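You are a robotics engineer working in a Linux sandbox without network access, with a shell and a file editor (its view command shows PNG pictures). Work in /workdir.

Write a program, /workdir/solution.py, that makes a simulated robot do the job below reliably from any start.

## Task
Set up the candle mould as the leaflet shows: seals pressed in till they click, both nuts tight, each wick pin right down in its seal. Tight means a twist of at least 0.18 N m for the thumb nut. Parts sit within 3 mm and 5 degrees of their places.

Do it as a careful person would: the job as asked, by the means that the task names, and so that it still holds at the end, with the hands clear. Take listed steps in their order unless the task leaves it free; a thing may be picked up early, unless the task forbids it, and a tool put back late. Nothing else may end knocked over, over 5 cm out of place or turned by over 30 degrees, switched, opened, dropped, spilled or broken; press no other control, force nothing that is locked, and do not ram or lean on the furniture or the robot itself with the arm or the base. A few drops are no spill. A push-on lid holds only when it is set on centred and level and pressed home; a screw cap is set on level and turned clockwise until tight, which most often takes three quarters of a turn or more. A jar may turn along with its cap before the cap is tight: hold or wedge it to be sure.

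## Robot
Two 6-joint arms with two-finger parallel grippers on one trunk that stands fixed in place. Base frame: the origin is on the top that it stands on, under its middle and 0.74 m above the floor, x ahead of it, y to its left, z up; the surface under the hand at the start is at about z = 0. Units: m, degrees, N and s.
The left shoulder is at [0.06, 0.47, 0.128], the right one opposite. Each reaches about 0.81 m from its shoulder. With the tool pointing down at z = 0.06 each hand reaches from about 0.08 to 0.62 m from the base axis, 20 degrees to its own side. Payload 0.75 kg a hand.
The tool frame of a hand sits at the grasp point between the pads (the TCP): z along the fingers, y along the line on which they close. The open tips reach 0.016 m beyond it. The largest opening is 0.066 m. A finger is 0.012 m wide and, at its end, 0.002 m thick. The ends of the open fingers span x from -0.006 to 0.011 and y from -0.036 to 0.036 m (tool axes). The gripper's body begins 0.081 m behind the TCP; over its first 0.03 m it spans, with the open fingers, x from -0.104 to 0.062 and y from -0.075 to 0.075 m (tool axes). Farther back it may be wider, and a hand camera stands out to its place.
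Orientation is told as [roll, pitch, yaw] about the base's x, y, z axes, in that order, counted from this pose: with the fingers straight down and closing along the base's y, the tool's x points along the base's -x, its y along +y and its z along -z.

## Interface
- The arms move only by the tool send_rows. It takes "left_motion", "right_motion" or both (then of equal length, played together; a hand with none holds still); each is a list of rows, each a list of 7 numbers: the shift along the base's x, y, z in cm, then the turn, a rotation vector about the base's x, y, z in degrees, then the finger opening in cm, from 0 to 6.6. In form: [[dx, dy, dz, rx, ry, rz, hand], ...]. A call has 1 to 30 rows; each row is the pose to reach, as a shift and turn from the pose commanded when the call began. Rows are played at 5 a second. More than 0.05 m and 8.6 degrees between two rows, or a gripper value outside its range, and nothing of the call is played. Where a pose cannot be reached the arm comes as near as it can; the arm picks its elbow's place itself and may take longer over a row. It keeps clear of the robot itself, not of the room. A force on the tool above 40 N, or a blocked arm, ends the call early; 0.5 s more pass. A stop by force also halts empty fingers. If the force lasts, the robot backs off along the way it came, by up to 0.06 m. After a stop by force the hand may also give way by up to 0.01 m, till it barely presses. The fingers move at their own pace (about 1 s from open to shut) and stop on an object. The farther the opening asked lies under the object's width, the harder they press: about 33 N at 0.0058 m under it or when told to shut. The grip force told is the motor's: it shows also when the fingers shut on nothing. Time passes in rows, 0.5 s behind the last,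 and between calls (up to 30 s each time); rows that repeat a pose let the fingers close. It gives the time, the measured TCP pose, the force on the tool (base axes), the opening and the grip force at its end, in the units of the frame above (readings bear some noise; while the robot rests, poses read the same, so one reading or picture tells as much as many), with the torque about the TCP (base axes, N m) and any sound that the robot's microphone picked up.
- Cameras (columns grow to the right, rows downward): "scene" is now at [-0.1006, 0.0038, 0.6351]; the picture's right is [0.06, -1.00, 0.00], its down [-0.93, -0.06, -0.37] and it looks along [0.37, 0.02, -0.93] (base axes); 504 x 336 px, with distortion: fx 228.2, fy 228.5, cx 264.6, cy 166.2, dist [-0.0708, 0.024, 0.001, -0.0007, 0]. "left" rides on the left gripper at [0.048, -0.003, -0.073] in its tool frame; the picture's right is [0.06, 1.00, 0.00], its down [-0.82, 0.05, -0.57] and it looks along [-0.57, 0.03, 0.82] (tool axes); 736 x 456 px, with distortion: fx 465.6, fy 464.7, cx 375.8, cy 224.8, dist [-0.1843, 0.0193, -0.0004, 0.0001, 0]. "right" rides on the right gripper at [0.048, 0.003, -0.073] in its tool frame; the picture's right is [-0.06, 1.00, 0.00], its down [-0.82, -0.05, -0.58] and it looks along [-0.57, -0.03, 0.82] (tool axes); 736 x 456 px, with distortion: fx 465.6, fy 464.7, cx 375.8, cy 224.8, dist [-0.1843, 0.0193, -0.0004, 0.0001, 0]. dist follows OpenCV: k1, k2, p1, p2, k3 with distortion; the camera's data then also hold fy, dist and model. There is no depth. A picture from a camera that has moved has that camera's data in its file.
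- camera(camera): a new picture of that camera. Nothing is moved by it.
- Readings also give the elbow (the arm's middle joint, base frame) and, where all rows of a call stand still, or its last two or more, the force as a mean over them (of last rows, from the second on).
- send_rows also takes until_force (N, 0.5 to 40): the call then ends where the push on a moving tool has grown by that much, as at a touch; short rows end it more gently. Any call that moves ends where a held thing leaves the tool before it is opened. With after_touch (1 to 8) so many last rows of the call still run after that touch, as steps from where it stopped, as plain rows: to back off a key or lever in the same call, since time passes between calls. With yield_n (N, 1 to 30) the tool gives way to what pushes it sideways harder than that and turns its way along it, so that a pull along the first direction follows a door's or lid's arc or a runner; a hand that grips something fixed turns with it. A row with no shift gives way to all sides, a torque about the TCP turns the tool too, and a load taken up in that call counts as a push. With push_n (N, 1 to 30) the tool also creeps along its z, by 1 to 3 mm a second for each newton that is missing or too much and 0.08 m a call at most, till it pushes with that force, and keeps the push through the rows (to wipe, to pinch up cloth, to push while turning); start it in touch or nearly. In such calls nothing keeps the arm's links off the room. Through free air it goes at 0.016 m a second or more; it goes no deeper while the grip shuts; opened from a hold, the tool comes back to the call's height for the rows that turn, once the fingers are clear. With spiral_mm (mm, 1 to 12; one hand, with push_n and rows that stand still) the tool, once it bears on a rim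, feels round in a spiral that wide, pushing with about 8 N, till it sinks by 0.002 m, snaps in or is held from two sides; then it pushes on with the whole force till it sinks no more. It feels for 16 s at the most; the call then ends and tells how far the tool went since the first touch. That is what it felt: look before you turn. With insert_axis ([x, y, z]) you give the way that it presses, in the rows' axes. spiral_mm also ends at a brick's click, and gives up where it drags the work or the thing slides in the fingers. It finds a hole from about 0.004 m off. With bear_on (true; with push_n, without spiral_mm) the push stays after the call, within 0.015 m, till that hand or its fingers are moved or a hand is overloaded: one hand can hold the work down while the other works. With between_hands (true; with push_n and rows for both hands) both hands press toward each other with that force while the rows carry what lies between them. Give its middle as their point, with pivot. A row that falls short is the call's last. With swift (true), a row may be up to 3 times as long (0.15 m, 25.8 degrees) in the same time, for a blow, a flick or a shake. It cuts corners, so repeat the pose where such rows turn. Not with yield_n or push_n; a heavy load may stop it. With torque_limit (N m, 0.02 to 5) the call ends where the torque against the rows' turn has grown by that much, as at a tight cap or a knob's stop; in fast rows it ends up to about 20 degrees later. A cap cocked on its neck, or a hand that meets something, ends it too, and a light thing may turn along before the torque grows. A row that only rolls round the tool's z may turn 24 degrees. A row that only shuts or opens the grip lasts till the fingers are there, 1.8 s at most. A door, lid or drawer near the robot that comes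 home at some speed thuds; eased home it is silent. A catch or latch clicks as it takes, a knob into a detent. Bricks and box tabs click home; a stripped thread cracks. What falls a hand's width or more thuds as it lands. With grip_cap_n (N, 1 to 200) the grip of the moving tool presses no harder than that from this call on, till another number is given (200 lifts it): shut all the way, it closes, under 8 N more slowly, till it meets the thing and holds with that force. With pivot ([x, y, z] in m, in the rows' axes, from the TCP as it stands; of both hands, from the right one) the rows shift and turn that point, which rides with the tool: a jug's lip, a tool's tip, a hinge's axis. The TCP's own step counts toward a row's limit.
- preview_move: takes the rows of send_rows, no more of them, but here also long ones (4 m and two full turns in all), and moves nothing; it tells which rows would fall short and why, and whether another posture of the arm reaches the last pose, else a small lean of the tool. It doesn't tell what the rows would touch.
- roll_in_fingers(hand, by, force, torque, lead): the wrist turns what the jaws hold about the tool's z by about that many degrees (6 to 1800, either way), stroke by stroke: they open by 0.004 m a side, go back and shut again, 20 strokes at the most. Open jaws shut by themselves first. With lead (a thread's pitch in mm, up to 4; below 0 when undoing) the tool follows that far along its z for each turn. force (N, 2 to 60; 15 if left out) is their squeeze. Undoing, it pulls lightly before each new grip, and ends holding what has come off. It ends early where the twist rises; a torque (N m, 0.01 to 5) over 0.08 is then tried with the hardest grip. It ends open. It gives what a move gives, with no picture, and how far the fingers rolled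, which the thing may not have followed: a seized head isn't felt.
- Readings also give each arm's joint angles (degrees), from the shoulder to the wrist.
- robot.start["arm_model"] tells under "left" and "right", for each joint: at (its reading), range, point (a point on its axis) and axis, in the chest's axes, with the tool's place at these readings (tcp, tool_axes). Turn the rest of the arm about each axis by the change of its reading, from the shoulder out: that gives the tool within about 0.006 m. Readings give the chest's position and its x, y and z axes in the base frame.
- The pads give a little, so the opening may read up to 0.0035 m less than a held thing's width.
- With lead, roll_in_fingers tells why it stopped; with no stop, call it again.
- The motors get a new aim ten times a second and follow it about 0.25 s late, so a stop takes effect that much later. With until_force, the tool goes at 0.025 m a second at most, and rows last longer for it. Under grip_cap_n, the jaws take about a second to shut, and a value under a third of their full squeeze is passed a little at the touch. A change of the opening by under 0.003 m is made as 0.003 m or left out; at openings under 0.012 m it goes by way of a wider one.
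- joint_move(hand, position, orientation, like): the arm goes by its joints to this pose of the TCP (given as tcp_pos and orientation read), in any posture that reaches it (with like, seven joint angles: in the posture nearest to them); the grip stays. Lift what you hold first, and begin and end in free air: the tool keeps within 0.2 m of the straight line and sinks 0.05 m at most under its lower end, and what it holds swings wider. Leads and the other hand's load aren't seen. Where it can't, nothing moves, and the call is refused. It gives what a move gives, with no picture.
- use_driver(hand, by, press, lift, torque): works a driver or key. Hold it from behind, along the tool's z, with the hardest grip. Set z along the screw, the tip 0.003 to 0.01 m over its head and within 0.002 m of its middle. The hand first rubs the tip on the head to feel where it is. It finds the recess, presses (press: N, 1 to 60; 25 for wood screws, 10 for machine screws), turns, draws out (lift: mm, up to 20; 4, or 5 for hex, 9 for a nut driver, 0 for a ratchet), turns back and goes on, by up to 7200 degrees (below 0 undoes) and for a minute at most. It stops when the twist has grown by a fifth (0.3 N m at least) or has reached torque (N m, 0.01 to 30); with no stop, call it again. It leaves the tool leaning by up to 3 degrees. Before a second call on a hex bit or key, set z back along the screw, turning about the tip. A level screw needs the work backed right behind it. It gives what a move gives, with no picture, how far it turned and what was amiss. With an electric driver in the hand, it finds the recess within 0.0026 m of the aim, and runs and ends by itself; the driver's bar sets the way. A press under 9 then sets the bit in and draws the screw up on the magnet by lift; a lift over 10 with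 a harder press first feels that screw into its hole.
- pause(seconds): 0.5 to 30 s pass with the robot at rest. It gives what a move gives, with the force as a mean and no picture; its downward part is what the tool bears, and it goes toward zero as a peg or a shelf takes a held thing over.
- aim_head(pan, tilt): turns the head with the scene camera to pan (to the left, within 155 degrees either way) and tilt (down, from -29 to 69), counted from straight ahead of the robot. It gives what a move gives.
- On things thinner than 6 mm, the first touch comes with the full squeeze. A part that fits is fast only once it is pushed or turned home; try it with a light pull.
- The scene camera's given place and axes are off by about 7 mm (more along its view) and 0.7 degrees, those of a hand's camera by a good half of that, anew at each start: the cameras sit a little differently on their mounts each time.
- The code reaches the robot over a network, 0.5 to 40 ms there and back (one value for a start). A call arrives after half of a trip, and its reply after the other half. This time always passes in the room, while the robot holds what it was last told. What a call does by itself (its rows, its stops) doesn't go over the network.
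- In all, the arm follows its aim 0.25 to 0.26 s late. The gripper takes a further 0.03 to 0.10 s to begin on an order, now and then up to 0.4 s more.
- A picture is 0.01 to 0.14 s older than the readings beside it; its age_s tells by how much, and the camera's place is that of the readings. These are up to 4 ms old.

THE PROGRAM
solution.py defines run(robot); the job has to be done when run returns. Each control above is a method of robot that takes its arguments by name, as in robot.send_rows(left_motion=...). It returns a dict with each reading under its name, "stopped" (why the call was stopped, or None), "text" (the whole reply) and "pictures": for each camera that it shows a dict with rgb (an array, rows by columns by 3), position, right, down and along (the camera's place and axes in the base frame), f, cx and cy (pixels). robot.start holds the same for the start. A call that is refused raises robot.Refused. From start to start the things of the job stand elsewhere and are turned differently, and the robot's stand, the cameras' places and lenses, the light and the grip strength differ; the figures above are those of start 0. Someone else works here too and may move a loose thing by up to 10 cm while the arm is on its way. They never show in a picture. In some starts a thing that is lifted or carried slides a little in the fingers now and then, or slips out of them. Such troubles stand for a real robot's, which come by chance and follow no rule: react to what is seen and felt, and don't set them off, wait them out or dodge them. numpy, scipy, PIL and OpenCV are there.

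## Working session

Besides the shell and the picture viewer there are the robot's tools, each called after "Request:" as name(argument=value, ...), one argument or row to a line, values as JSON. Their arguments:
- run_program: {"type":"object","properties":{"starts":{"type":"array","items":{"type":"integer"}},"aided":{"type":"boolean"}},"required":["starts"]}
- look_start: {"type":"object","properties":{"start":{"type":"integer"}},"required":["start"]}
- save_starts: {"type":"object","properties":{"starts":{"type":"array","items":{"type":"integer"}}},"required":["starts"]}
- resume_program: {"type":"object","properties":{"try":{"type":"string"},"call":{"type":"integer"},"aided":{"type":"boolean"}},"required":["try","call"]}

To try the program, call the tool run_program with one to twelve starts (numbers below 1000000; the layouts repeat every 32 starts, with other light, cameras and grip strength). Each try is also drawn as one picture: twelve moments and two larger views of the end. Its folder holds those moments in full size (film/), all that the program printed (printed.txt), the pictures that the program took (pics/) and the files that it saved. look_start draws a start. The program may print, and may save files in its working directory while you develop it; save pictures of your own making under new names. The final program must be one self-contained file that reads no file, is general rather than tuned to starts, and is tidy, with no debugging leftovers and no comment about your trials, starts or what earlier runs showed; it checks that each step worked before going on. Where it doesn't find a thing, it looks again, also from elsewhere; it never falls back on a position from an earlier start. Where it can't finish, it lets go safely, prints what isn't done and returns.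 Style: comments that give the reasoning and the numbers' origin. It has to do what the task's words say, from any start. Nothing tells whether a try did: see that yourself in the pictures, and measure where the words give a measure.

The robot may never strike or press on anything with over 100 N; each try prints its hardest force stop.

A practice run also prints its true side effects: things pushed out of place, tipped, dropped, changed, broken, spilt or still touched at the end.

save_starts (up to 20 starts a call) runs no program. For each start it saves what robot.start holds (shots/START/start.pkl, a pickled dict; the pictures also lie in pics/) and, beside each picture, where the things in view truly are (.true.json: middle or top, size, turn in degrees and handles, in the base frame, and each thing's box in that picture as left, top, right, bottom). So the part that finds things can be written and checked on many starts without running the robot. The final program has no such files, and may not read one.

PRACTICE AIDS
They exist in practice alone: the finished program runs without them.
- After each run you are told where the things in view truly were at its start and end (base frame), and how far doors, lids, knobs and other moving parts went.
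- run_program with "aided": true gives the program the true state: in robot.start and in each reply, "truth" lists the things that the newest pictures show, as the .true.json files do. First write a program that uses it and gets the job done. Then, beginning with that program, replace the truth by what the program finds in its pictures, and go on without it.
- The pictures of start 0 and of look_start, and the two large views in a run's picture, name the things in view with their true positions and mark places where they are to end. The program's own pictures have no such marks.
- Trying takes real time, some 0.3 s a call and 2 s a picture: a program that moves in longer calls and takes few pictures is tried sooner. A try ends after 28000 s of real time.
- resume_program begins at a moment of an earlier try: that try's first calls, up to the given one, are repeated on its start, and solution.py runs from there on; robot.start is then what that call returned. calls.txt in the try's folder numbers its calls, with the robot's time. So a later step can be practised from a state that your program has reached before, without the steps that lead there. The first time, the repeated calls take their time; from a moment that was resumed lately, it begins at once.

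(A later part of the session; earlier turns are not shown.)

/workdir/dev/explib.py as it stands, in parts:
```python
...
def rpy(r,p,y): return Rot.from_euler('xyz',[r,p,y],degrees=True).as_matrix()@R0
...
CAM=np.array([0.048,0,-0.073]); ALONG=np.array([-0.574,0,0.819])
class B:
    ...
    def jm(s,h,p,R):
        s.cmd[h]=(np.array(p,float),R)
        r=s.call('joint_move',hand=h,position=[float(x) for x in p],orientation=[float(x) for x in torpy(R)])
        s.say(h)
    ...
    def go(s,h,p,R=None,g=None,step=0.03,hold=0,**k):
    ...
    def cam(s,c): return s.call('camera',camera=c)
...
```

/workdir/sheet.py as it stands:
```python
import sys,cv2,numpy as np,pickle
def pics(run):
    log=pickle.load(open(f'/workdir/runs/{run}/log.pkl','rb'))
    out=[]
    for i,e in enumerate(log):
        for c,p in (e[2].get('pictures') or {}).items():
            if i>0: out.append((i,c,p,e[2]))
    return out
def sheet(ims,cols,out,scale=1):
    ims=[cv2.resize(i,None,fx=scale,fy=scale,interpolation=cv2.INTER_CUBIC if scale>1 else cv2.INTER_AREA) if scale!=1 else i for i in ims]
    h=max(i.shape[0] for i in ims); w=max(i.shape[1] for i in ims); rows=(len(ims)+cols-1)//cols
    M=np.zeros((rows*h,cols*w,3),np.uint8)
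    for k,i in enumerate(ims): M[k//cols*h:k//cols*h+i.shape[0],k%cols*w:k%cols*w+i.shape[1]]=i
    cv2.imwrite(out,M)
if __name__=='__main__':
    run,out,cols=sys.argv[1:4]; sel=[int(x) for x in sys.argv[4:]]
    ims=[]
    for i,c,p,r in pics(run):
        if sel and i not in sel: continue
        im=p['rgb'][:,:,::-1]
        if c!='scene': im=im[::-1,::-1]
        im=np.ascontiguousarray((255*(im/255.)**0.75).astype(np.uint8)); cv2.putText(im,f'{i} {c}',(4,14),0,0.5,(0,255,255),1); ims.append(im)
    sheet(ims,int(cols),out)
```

View /workdir/v/a.png

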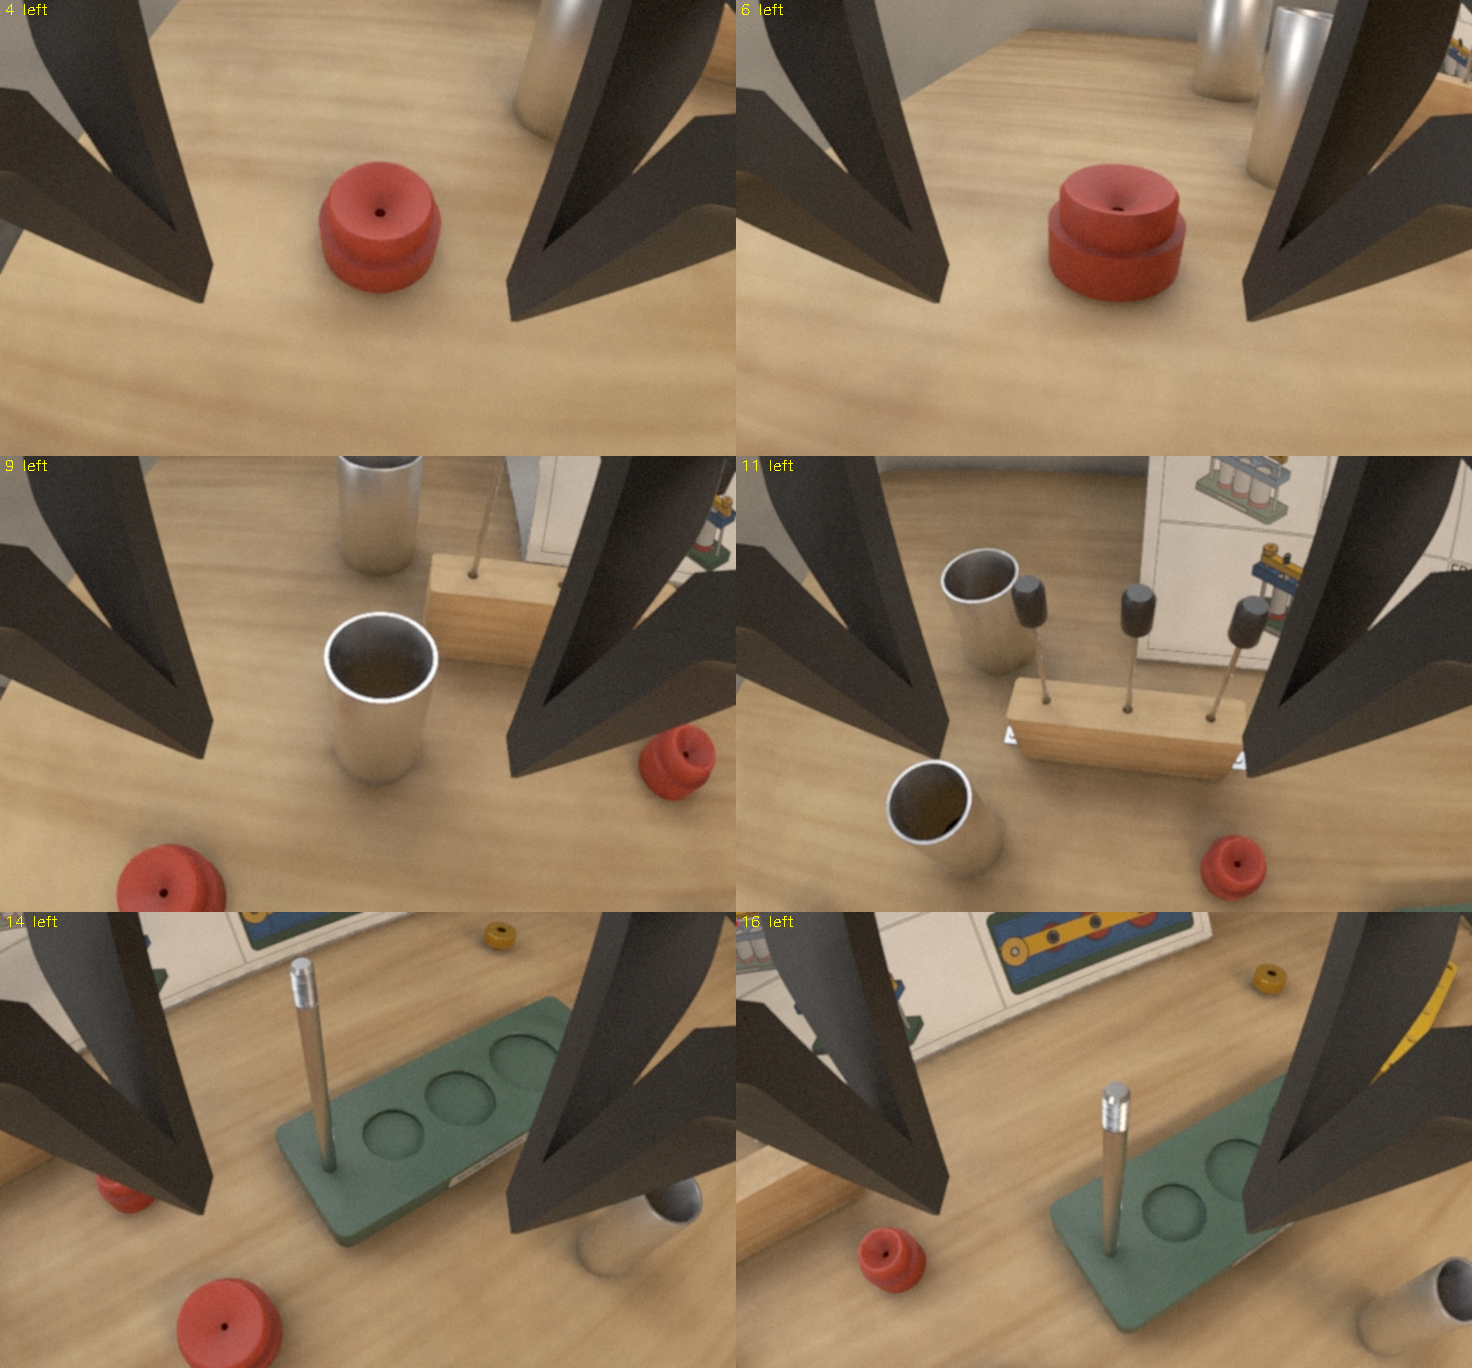

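View /workdir/v/b.png

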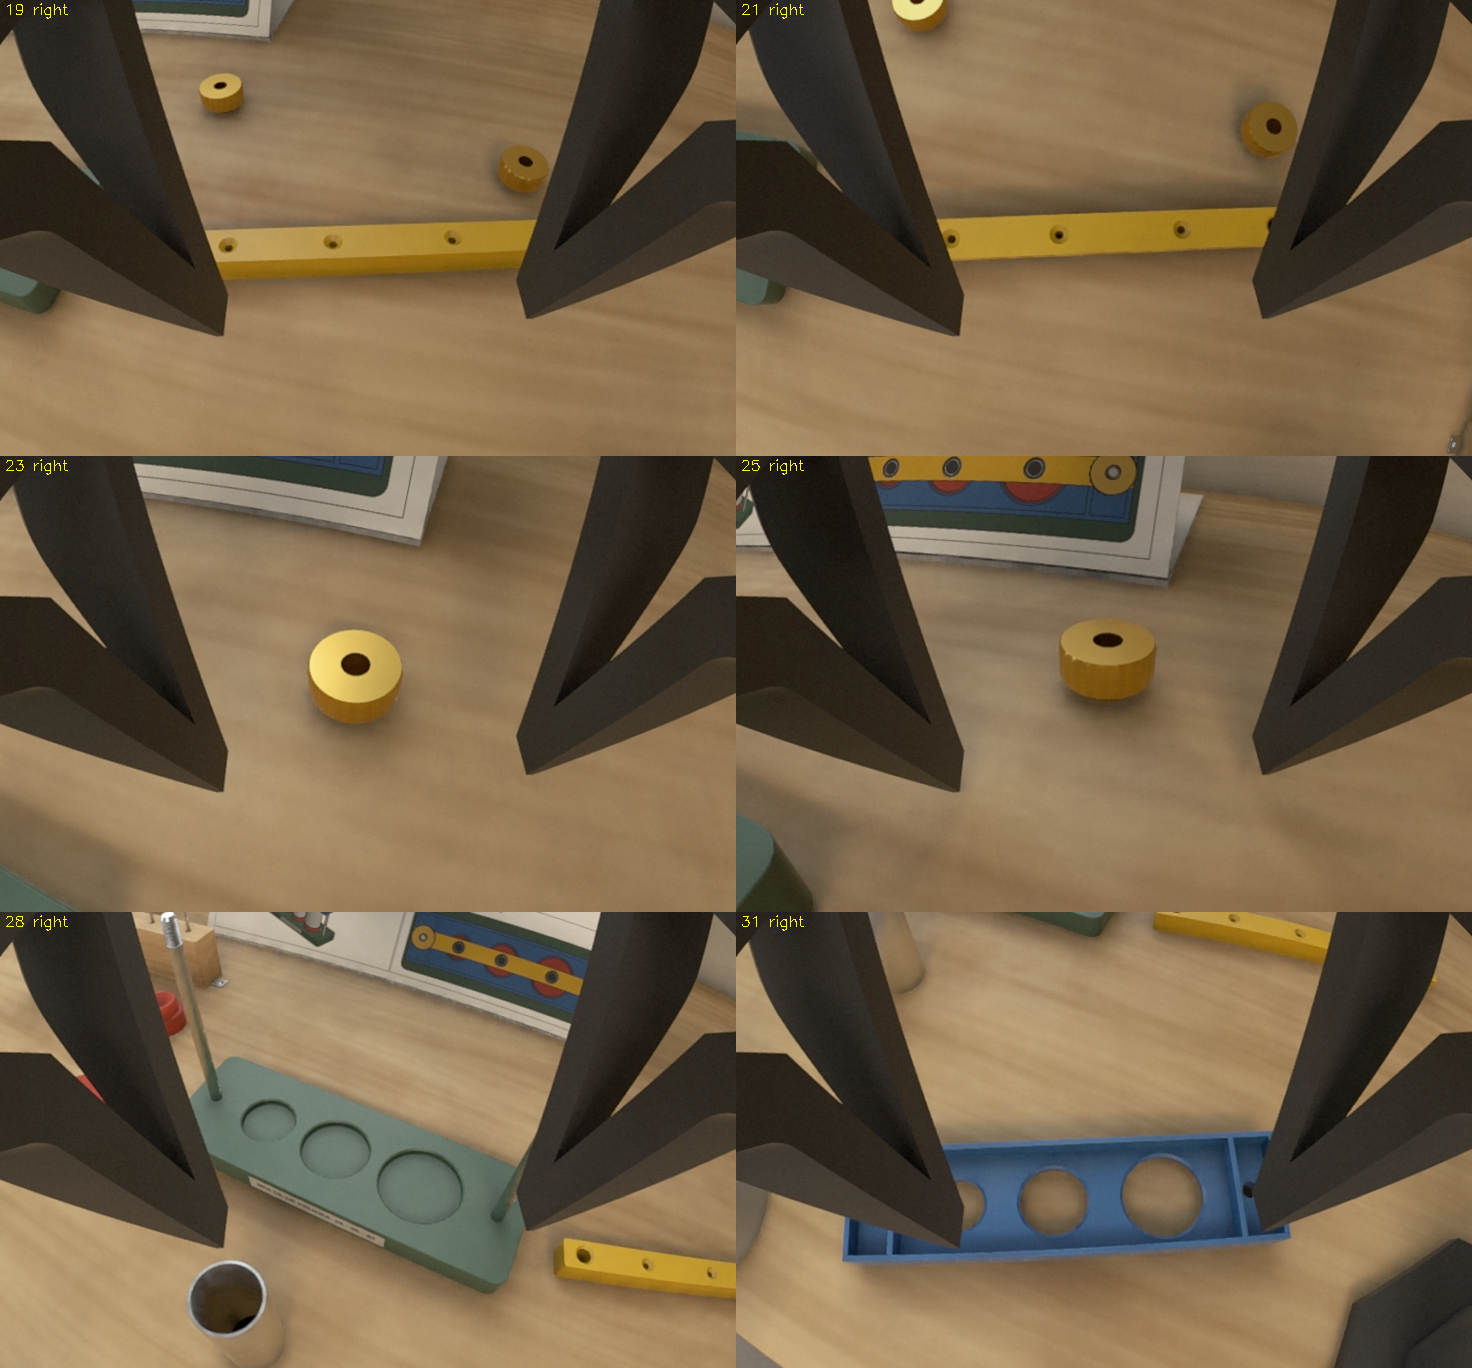

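```bash
cd /workdir && cat >> dev/explib.py <<'E'

SH={'left':np.array([0.06,0.47,0.128]),'right':np.array([0.06,-0.47,0.128])}
LU=np.hypot(0.06,0.3); A0=np.arctan2(0.06,0.3); LF=0.3; LW=0.1997
def wrist_dist(h,p,R): return np.linalg.norm(np.array(p)-R[:,2]*LW-SH[h])
def azt(az,tilt,roll=0): # azimuth of the lean, lean, roll about tool z
    return Rot.from_euler('z',az,degrees=True).as_matrix()@rpy(0,-tilt,0)@Rot.from_euler('z',roll,degrees=True).as_matrix()
E
cat > dev/e2.py <<'E'
def exp(b):
    rng=np.random.default_rng(1)
    base=np.array([0.305,-0.03,0.02])
    b.jm('left',[0.3,0.35,0.25],rpy(0,0,0)); b.jm('right',[0.3,-0.35,0.25],rpy(0,0,0))
    for h,s in(('left',1),('right',-1)):
        k=0
        while k<22:
            R=azt(-s*rng.uniform(-10,90),rng.uniform(-15,35),rng.uniform(-15,15))
            dist=rng.uniform(0.2,0.36); pt=base+[0,rng.uniform(-.04,.04),0.02]
            p=pt-R@(CAM+ALONG*dist)
            if wrist_dist(h,p,R)>0.58 or p[2]<0.2 or p[0]<0.17: continue
            b.go(h,p,R); b.cam(h); k+=1
        b.go(h,[0.3,s*0.35,0.25],rpy(0,0,0))
    # gripper views
    b.go('left',[0.25,0.1,0.2],rpy(0,0,0))
    b.go('right',[0.25,-0.12,0.27],azt(90,50)); b.cam('right')
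    for yaw in (-45,-90,-135,45,90):
        b.go('left',[0.25,0.1,0.2],rpy(0,0,yaw)); b.cam('right')
    b.go('left',[0.25,0.1,0.2],rpy(0,0,-90),g=1.5,hold=5); b.cam('right'); b.cam('left')
    b.go('left',[0.25,0.1,0.27],azt(-90,85),g=6.6,hold=5); b.cam('right')
    for g in (5,3.5,2,0):
        b.go('left',[0.25,0.3,0.25],rpy(0,0,0),g=g,hold=5); b.cam('left')
E
cat dev/explib.py dev/e2.py > solution.py
```

```text
(no output)
```

Request:
run_program(
  starts=[3],
)

```text
start 3: the program ran to its end; ended at 117 s after 119 calls; force stops 0; side effects: none; picture: runs/007_start3/film.png
truly, at the start (base frame, m): small mould tube middle [0.186, -0.037, 0.038], turned 42.0 degrees; medium mould tube middle [0.362, 0.322, 0.038], turned -71.0 degrees; large mould tube middle [0.504, 0.338, 0.038], turned -180.0 degrees; pouring pan middle [0.093, -0.201, 0.011], turned -63.0 degrees; wick bridge middle [0.332, -0.279, 0.008], turned -75.0 degrees; wick pin middle [0.436, 0.284, 0.072], turned -90.0 degrees; wick pin middle [0.436, 0.24, 0.072], turned -90.0 degrees; wick pin middle [0.436, 0.194, 0.072], turned -90.0 degrees; small seal middle [0.366, 0.173, 0.014], turned -88.0 degrees; medium seal middle [0.278, 0.397, 0.014], turned 4.0 degrees; large seal middle [0.257, 0.154, 0.014], turned 137.0 degrees; thumb nut middle [0.432, -0.175, 0.008], turned 72.0 degrees; thumb nut middle [0.407, -0.365, 0.008], turned -162.0 degrees; mould base middle [0.305, -0.03, 0.076], turned -90.0 degrees; mould leaflet middle [0.604, 0.032, 0.133], turned -89.0 degrees
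truly, at the end (base frame, m): small mould tube middle [0.186, -0.037, 0.038], turned 42.0 degrees; medium mould tube middle [0.362, 0.322, 0.038], turned -71.0 degrees; large mould tube middle [0.504, 0.338, 0.038], turned -180.0 degrees; pouring pan middle [0.093, -0.201, 0.011], turned -63.0 degrees; wick bridge middle [0.332, -0.279, 0.008], turned -75.0 degrees; wick pin middle [0.436, 0.284, 0.072], turned -90.0 degrees; wick pin middle [0.436, 0.24, 0.072], turned -90.0 degrees; wick pin middle [0.436, 0.194, 0.072], turned -90.0 degrees; small seal middle [0.366, 0.173, 0.014], turned -88.0 degrees; medium seal middle [0.278, 0.397, 0.014], turned 4.0 degrees; large seal middle [0.257, 0.154, 0.014], turned 137.0 degrees; thumb nut middle [0.432, -0.175, 0.008], turned 72.0 degrees; thumb nut middle [0.407, -0.365, 0.008], turned -162.0 degrees; mould base middle [0.305, -0.03, 0.076], turned -90.0 degrees; mould leaflet middle [0.604, 0.032, 0.133], turned -89.0 degrees
, 10.7, 2.7] 0.066 
80 right cmd [ 0.1746 -0.2002  0.2141] [  1.7 -13.1  47. ] err [-0.3 -0.5 -6. ] [1.3, -11.7, 47.1] None [2.6, 6.4, 3.4] 0.066 
82 right cmd [ 0.2535 -0.1868  0.2122] [  2.8 -13.   71.7] err [ 0.3 -2.7 -6.4] [2.8, -12.1, 71.6] None [-5.3, -6.3, -4.8] 0.066 
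84 right cmd [ 0.2702 -0.1547  0.2303] [ 0.  -1.5 76. ] err [ 0.2 -2.4 -7.3] [0.4, -0.7, 75.7] None [-5.9, -8.7, -5.2] 0.066 
86 right cmd [ 0.2669 -0.2354  0.2177] [ 1.  -9.4 76.5] err [ 1.4  2.1 -4.9] [1.4, -8.0, 76.3] None [5.7, 6.0, 4.0] 0.066 
88 right cmd [ 0.1917 -0.1147  0.2539] [-0.1 -0.2 42.9] err [-0.5 -3.8 -5.8] [-0.5, 0.7, 43.4] None [-3.1, -10.2, -6.7] 0.066 
90 right cmd [ 0.213  -0.0708  0.2364] [ 1.   4.2 38.7] err [-1.3 -3.5 -6.4] [0.3, 5.1, 38.7] None [-5.0, -11.9, -7.0] 0.066 
92 right cmd [ 0.3  -0.35  0.25] [0. 0. 0.] err [-0.3  5.3 -3.1] [-0.2, 0.8, 0.2] None [8.2, 4.4, 3.1] 0.066 
93 left cmd [0.25 0.1  0.2 ] [0. 0. 0.] err [-1.2  4.5 -6.4] [1.0, 0.4, -0.2] None [-5.0, 9.9, -4.2] 0.066 
94 right cmd [ 0.25 -0.12  0.27] [  0. -50.  90.] err [-0.2 -4.1 -8.5] [0.8, -48.7, 89.4] None [-5.6, -6.5, -3.1] 0.066 
96 left cmd [0.25 0.1  0.2 ] [  0.   0. -45.] err [-0.2  2.1 -6. ] [0.3, 0.8, -44.5] None [-3.4, 9.1, -4.7] 0.066 
98 left cmd [0.25 0.1  0.2 ] [  0.   0. -90.] err [-0.3  2.2 -5.8] [-0.4, 0.8, -89.5] None [-3.0, 6.1, -0.9] 0.066 
100 left cmd [0.25 0.1  0.2 ] [   0.    0. -135.] err [-1.   1.7 -6.5] [-1.0, 0.3, -134.8] None [-2.4, 5.3, -2.1] 0.066 
102 left cmd [0.25 0.1  0.2 ] [ 0.  0. 45.] err [-0.7  1.4 -6.5] [0.9, -0.3, 44.6] None [-1.3, 2.9, 0.4] 0.066 
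104 left cmd [0.25 0.1  0.2 ] [ 0.  0. 90.] err [-0.7  1.3 -6.5] [0.4, -0.8, 89.8] None [2.5, -3.7, 2.9] 0.066 
106 left cmd [0.25 0.1  0.2 ] [0. 0. 0.] err [-0.6  0.9 -6.7] [0.8, 0.4, 0.2] None [0.8, -0.9, 0.1] 0.0153 
107 left cmd [0.25 0.1  0.2 ] [  0.   0. -90.] err [-0.7  0.9 -6.7] [-0.4, 0.7, -89.7] None [-0.4, 1.2, -0.6] 0.0153 
110 left cmd [0.25 0.1  0.27] [ -0. -85. -90.] err [-1.1 -2.1 -4.7] [-0.3, -84.2, -90.0] None [0.4, -2.2, 4.0] 0.0658 
112 left cmd [0.25 0.3  0.25] [0. 0. 0.] err [-3.1  0.3 -4. ] [0.3, 0.5, -0.2] None [-4.7, 3.5, -6.8] 0.0498 
114 left cmd [0.25 0.3  0.25] [0. 0. 0.] err [-2.7  0.7 -3.7] [0.3, 0.5, -0.3] None [-3.6, 2.7, -4.4] 0.0348 
116 left cmd [0.25 0.3  0.25] [0. 0. 0.] err [-2.7  0.5 -3.6] [0.3, 0.5, -0.1] None [-4.3, 2.9, -3.5] 0.0198 
118 left cmd [0.25 0.3  0.25] [0. 0. 0.] err [-2.6  0.5 -3.5] [0.3, 0.5, -0.1] None [-2.7, 2.0, -2.6] 0.0 
real 178.80720353126526
```

```bash
cd /workdir; python3 sheet.py 007_start3 v/a.png 2 95 97 99 101 103 105 108 111; python3 - <<'E'
from sheet import *
P=pics('007_start3')
sheet([np.ascontiguousarray(p['rgb'][::-1,::-1,::-1]) for i,c,p,r in P if i<92],7,'v/b.png',0.38)
E
```

```text
(no output)
```

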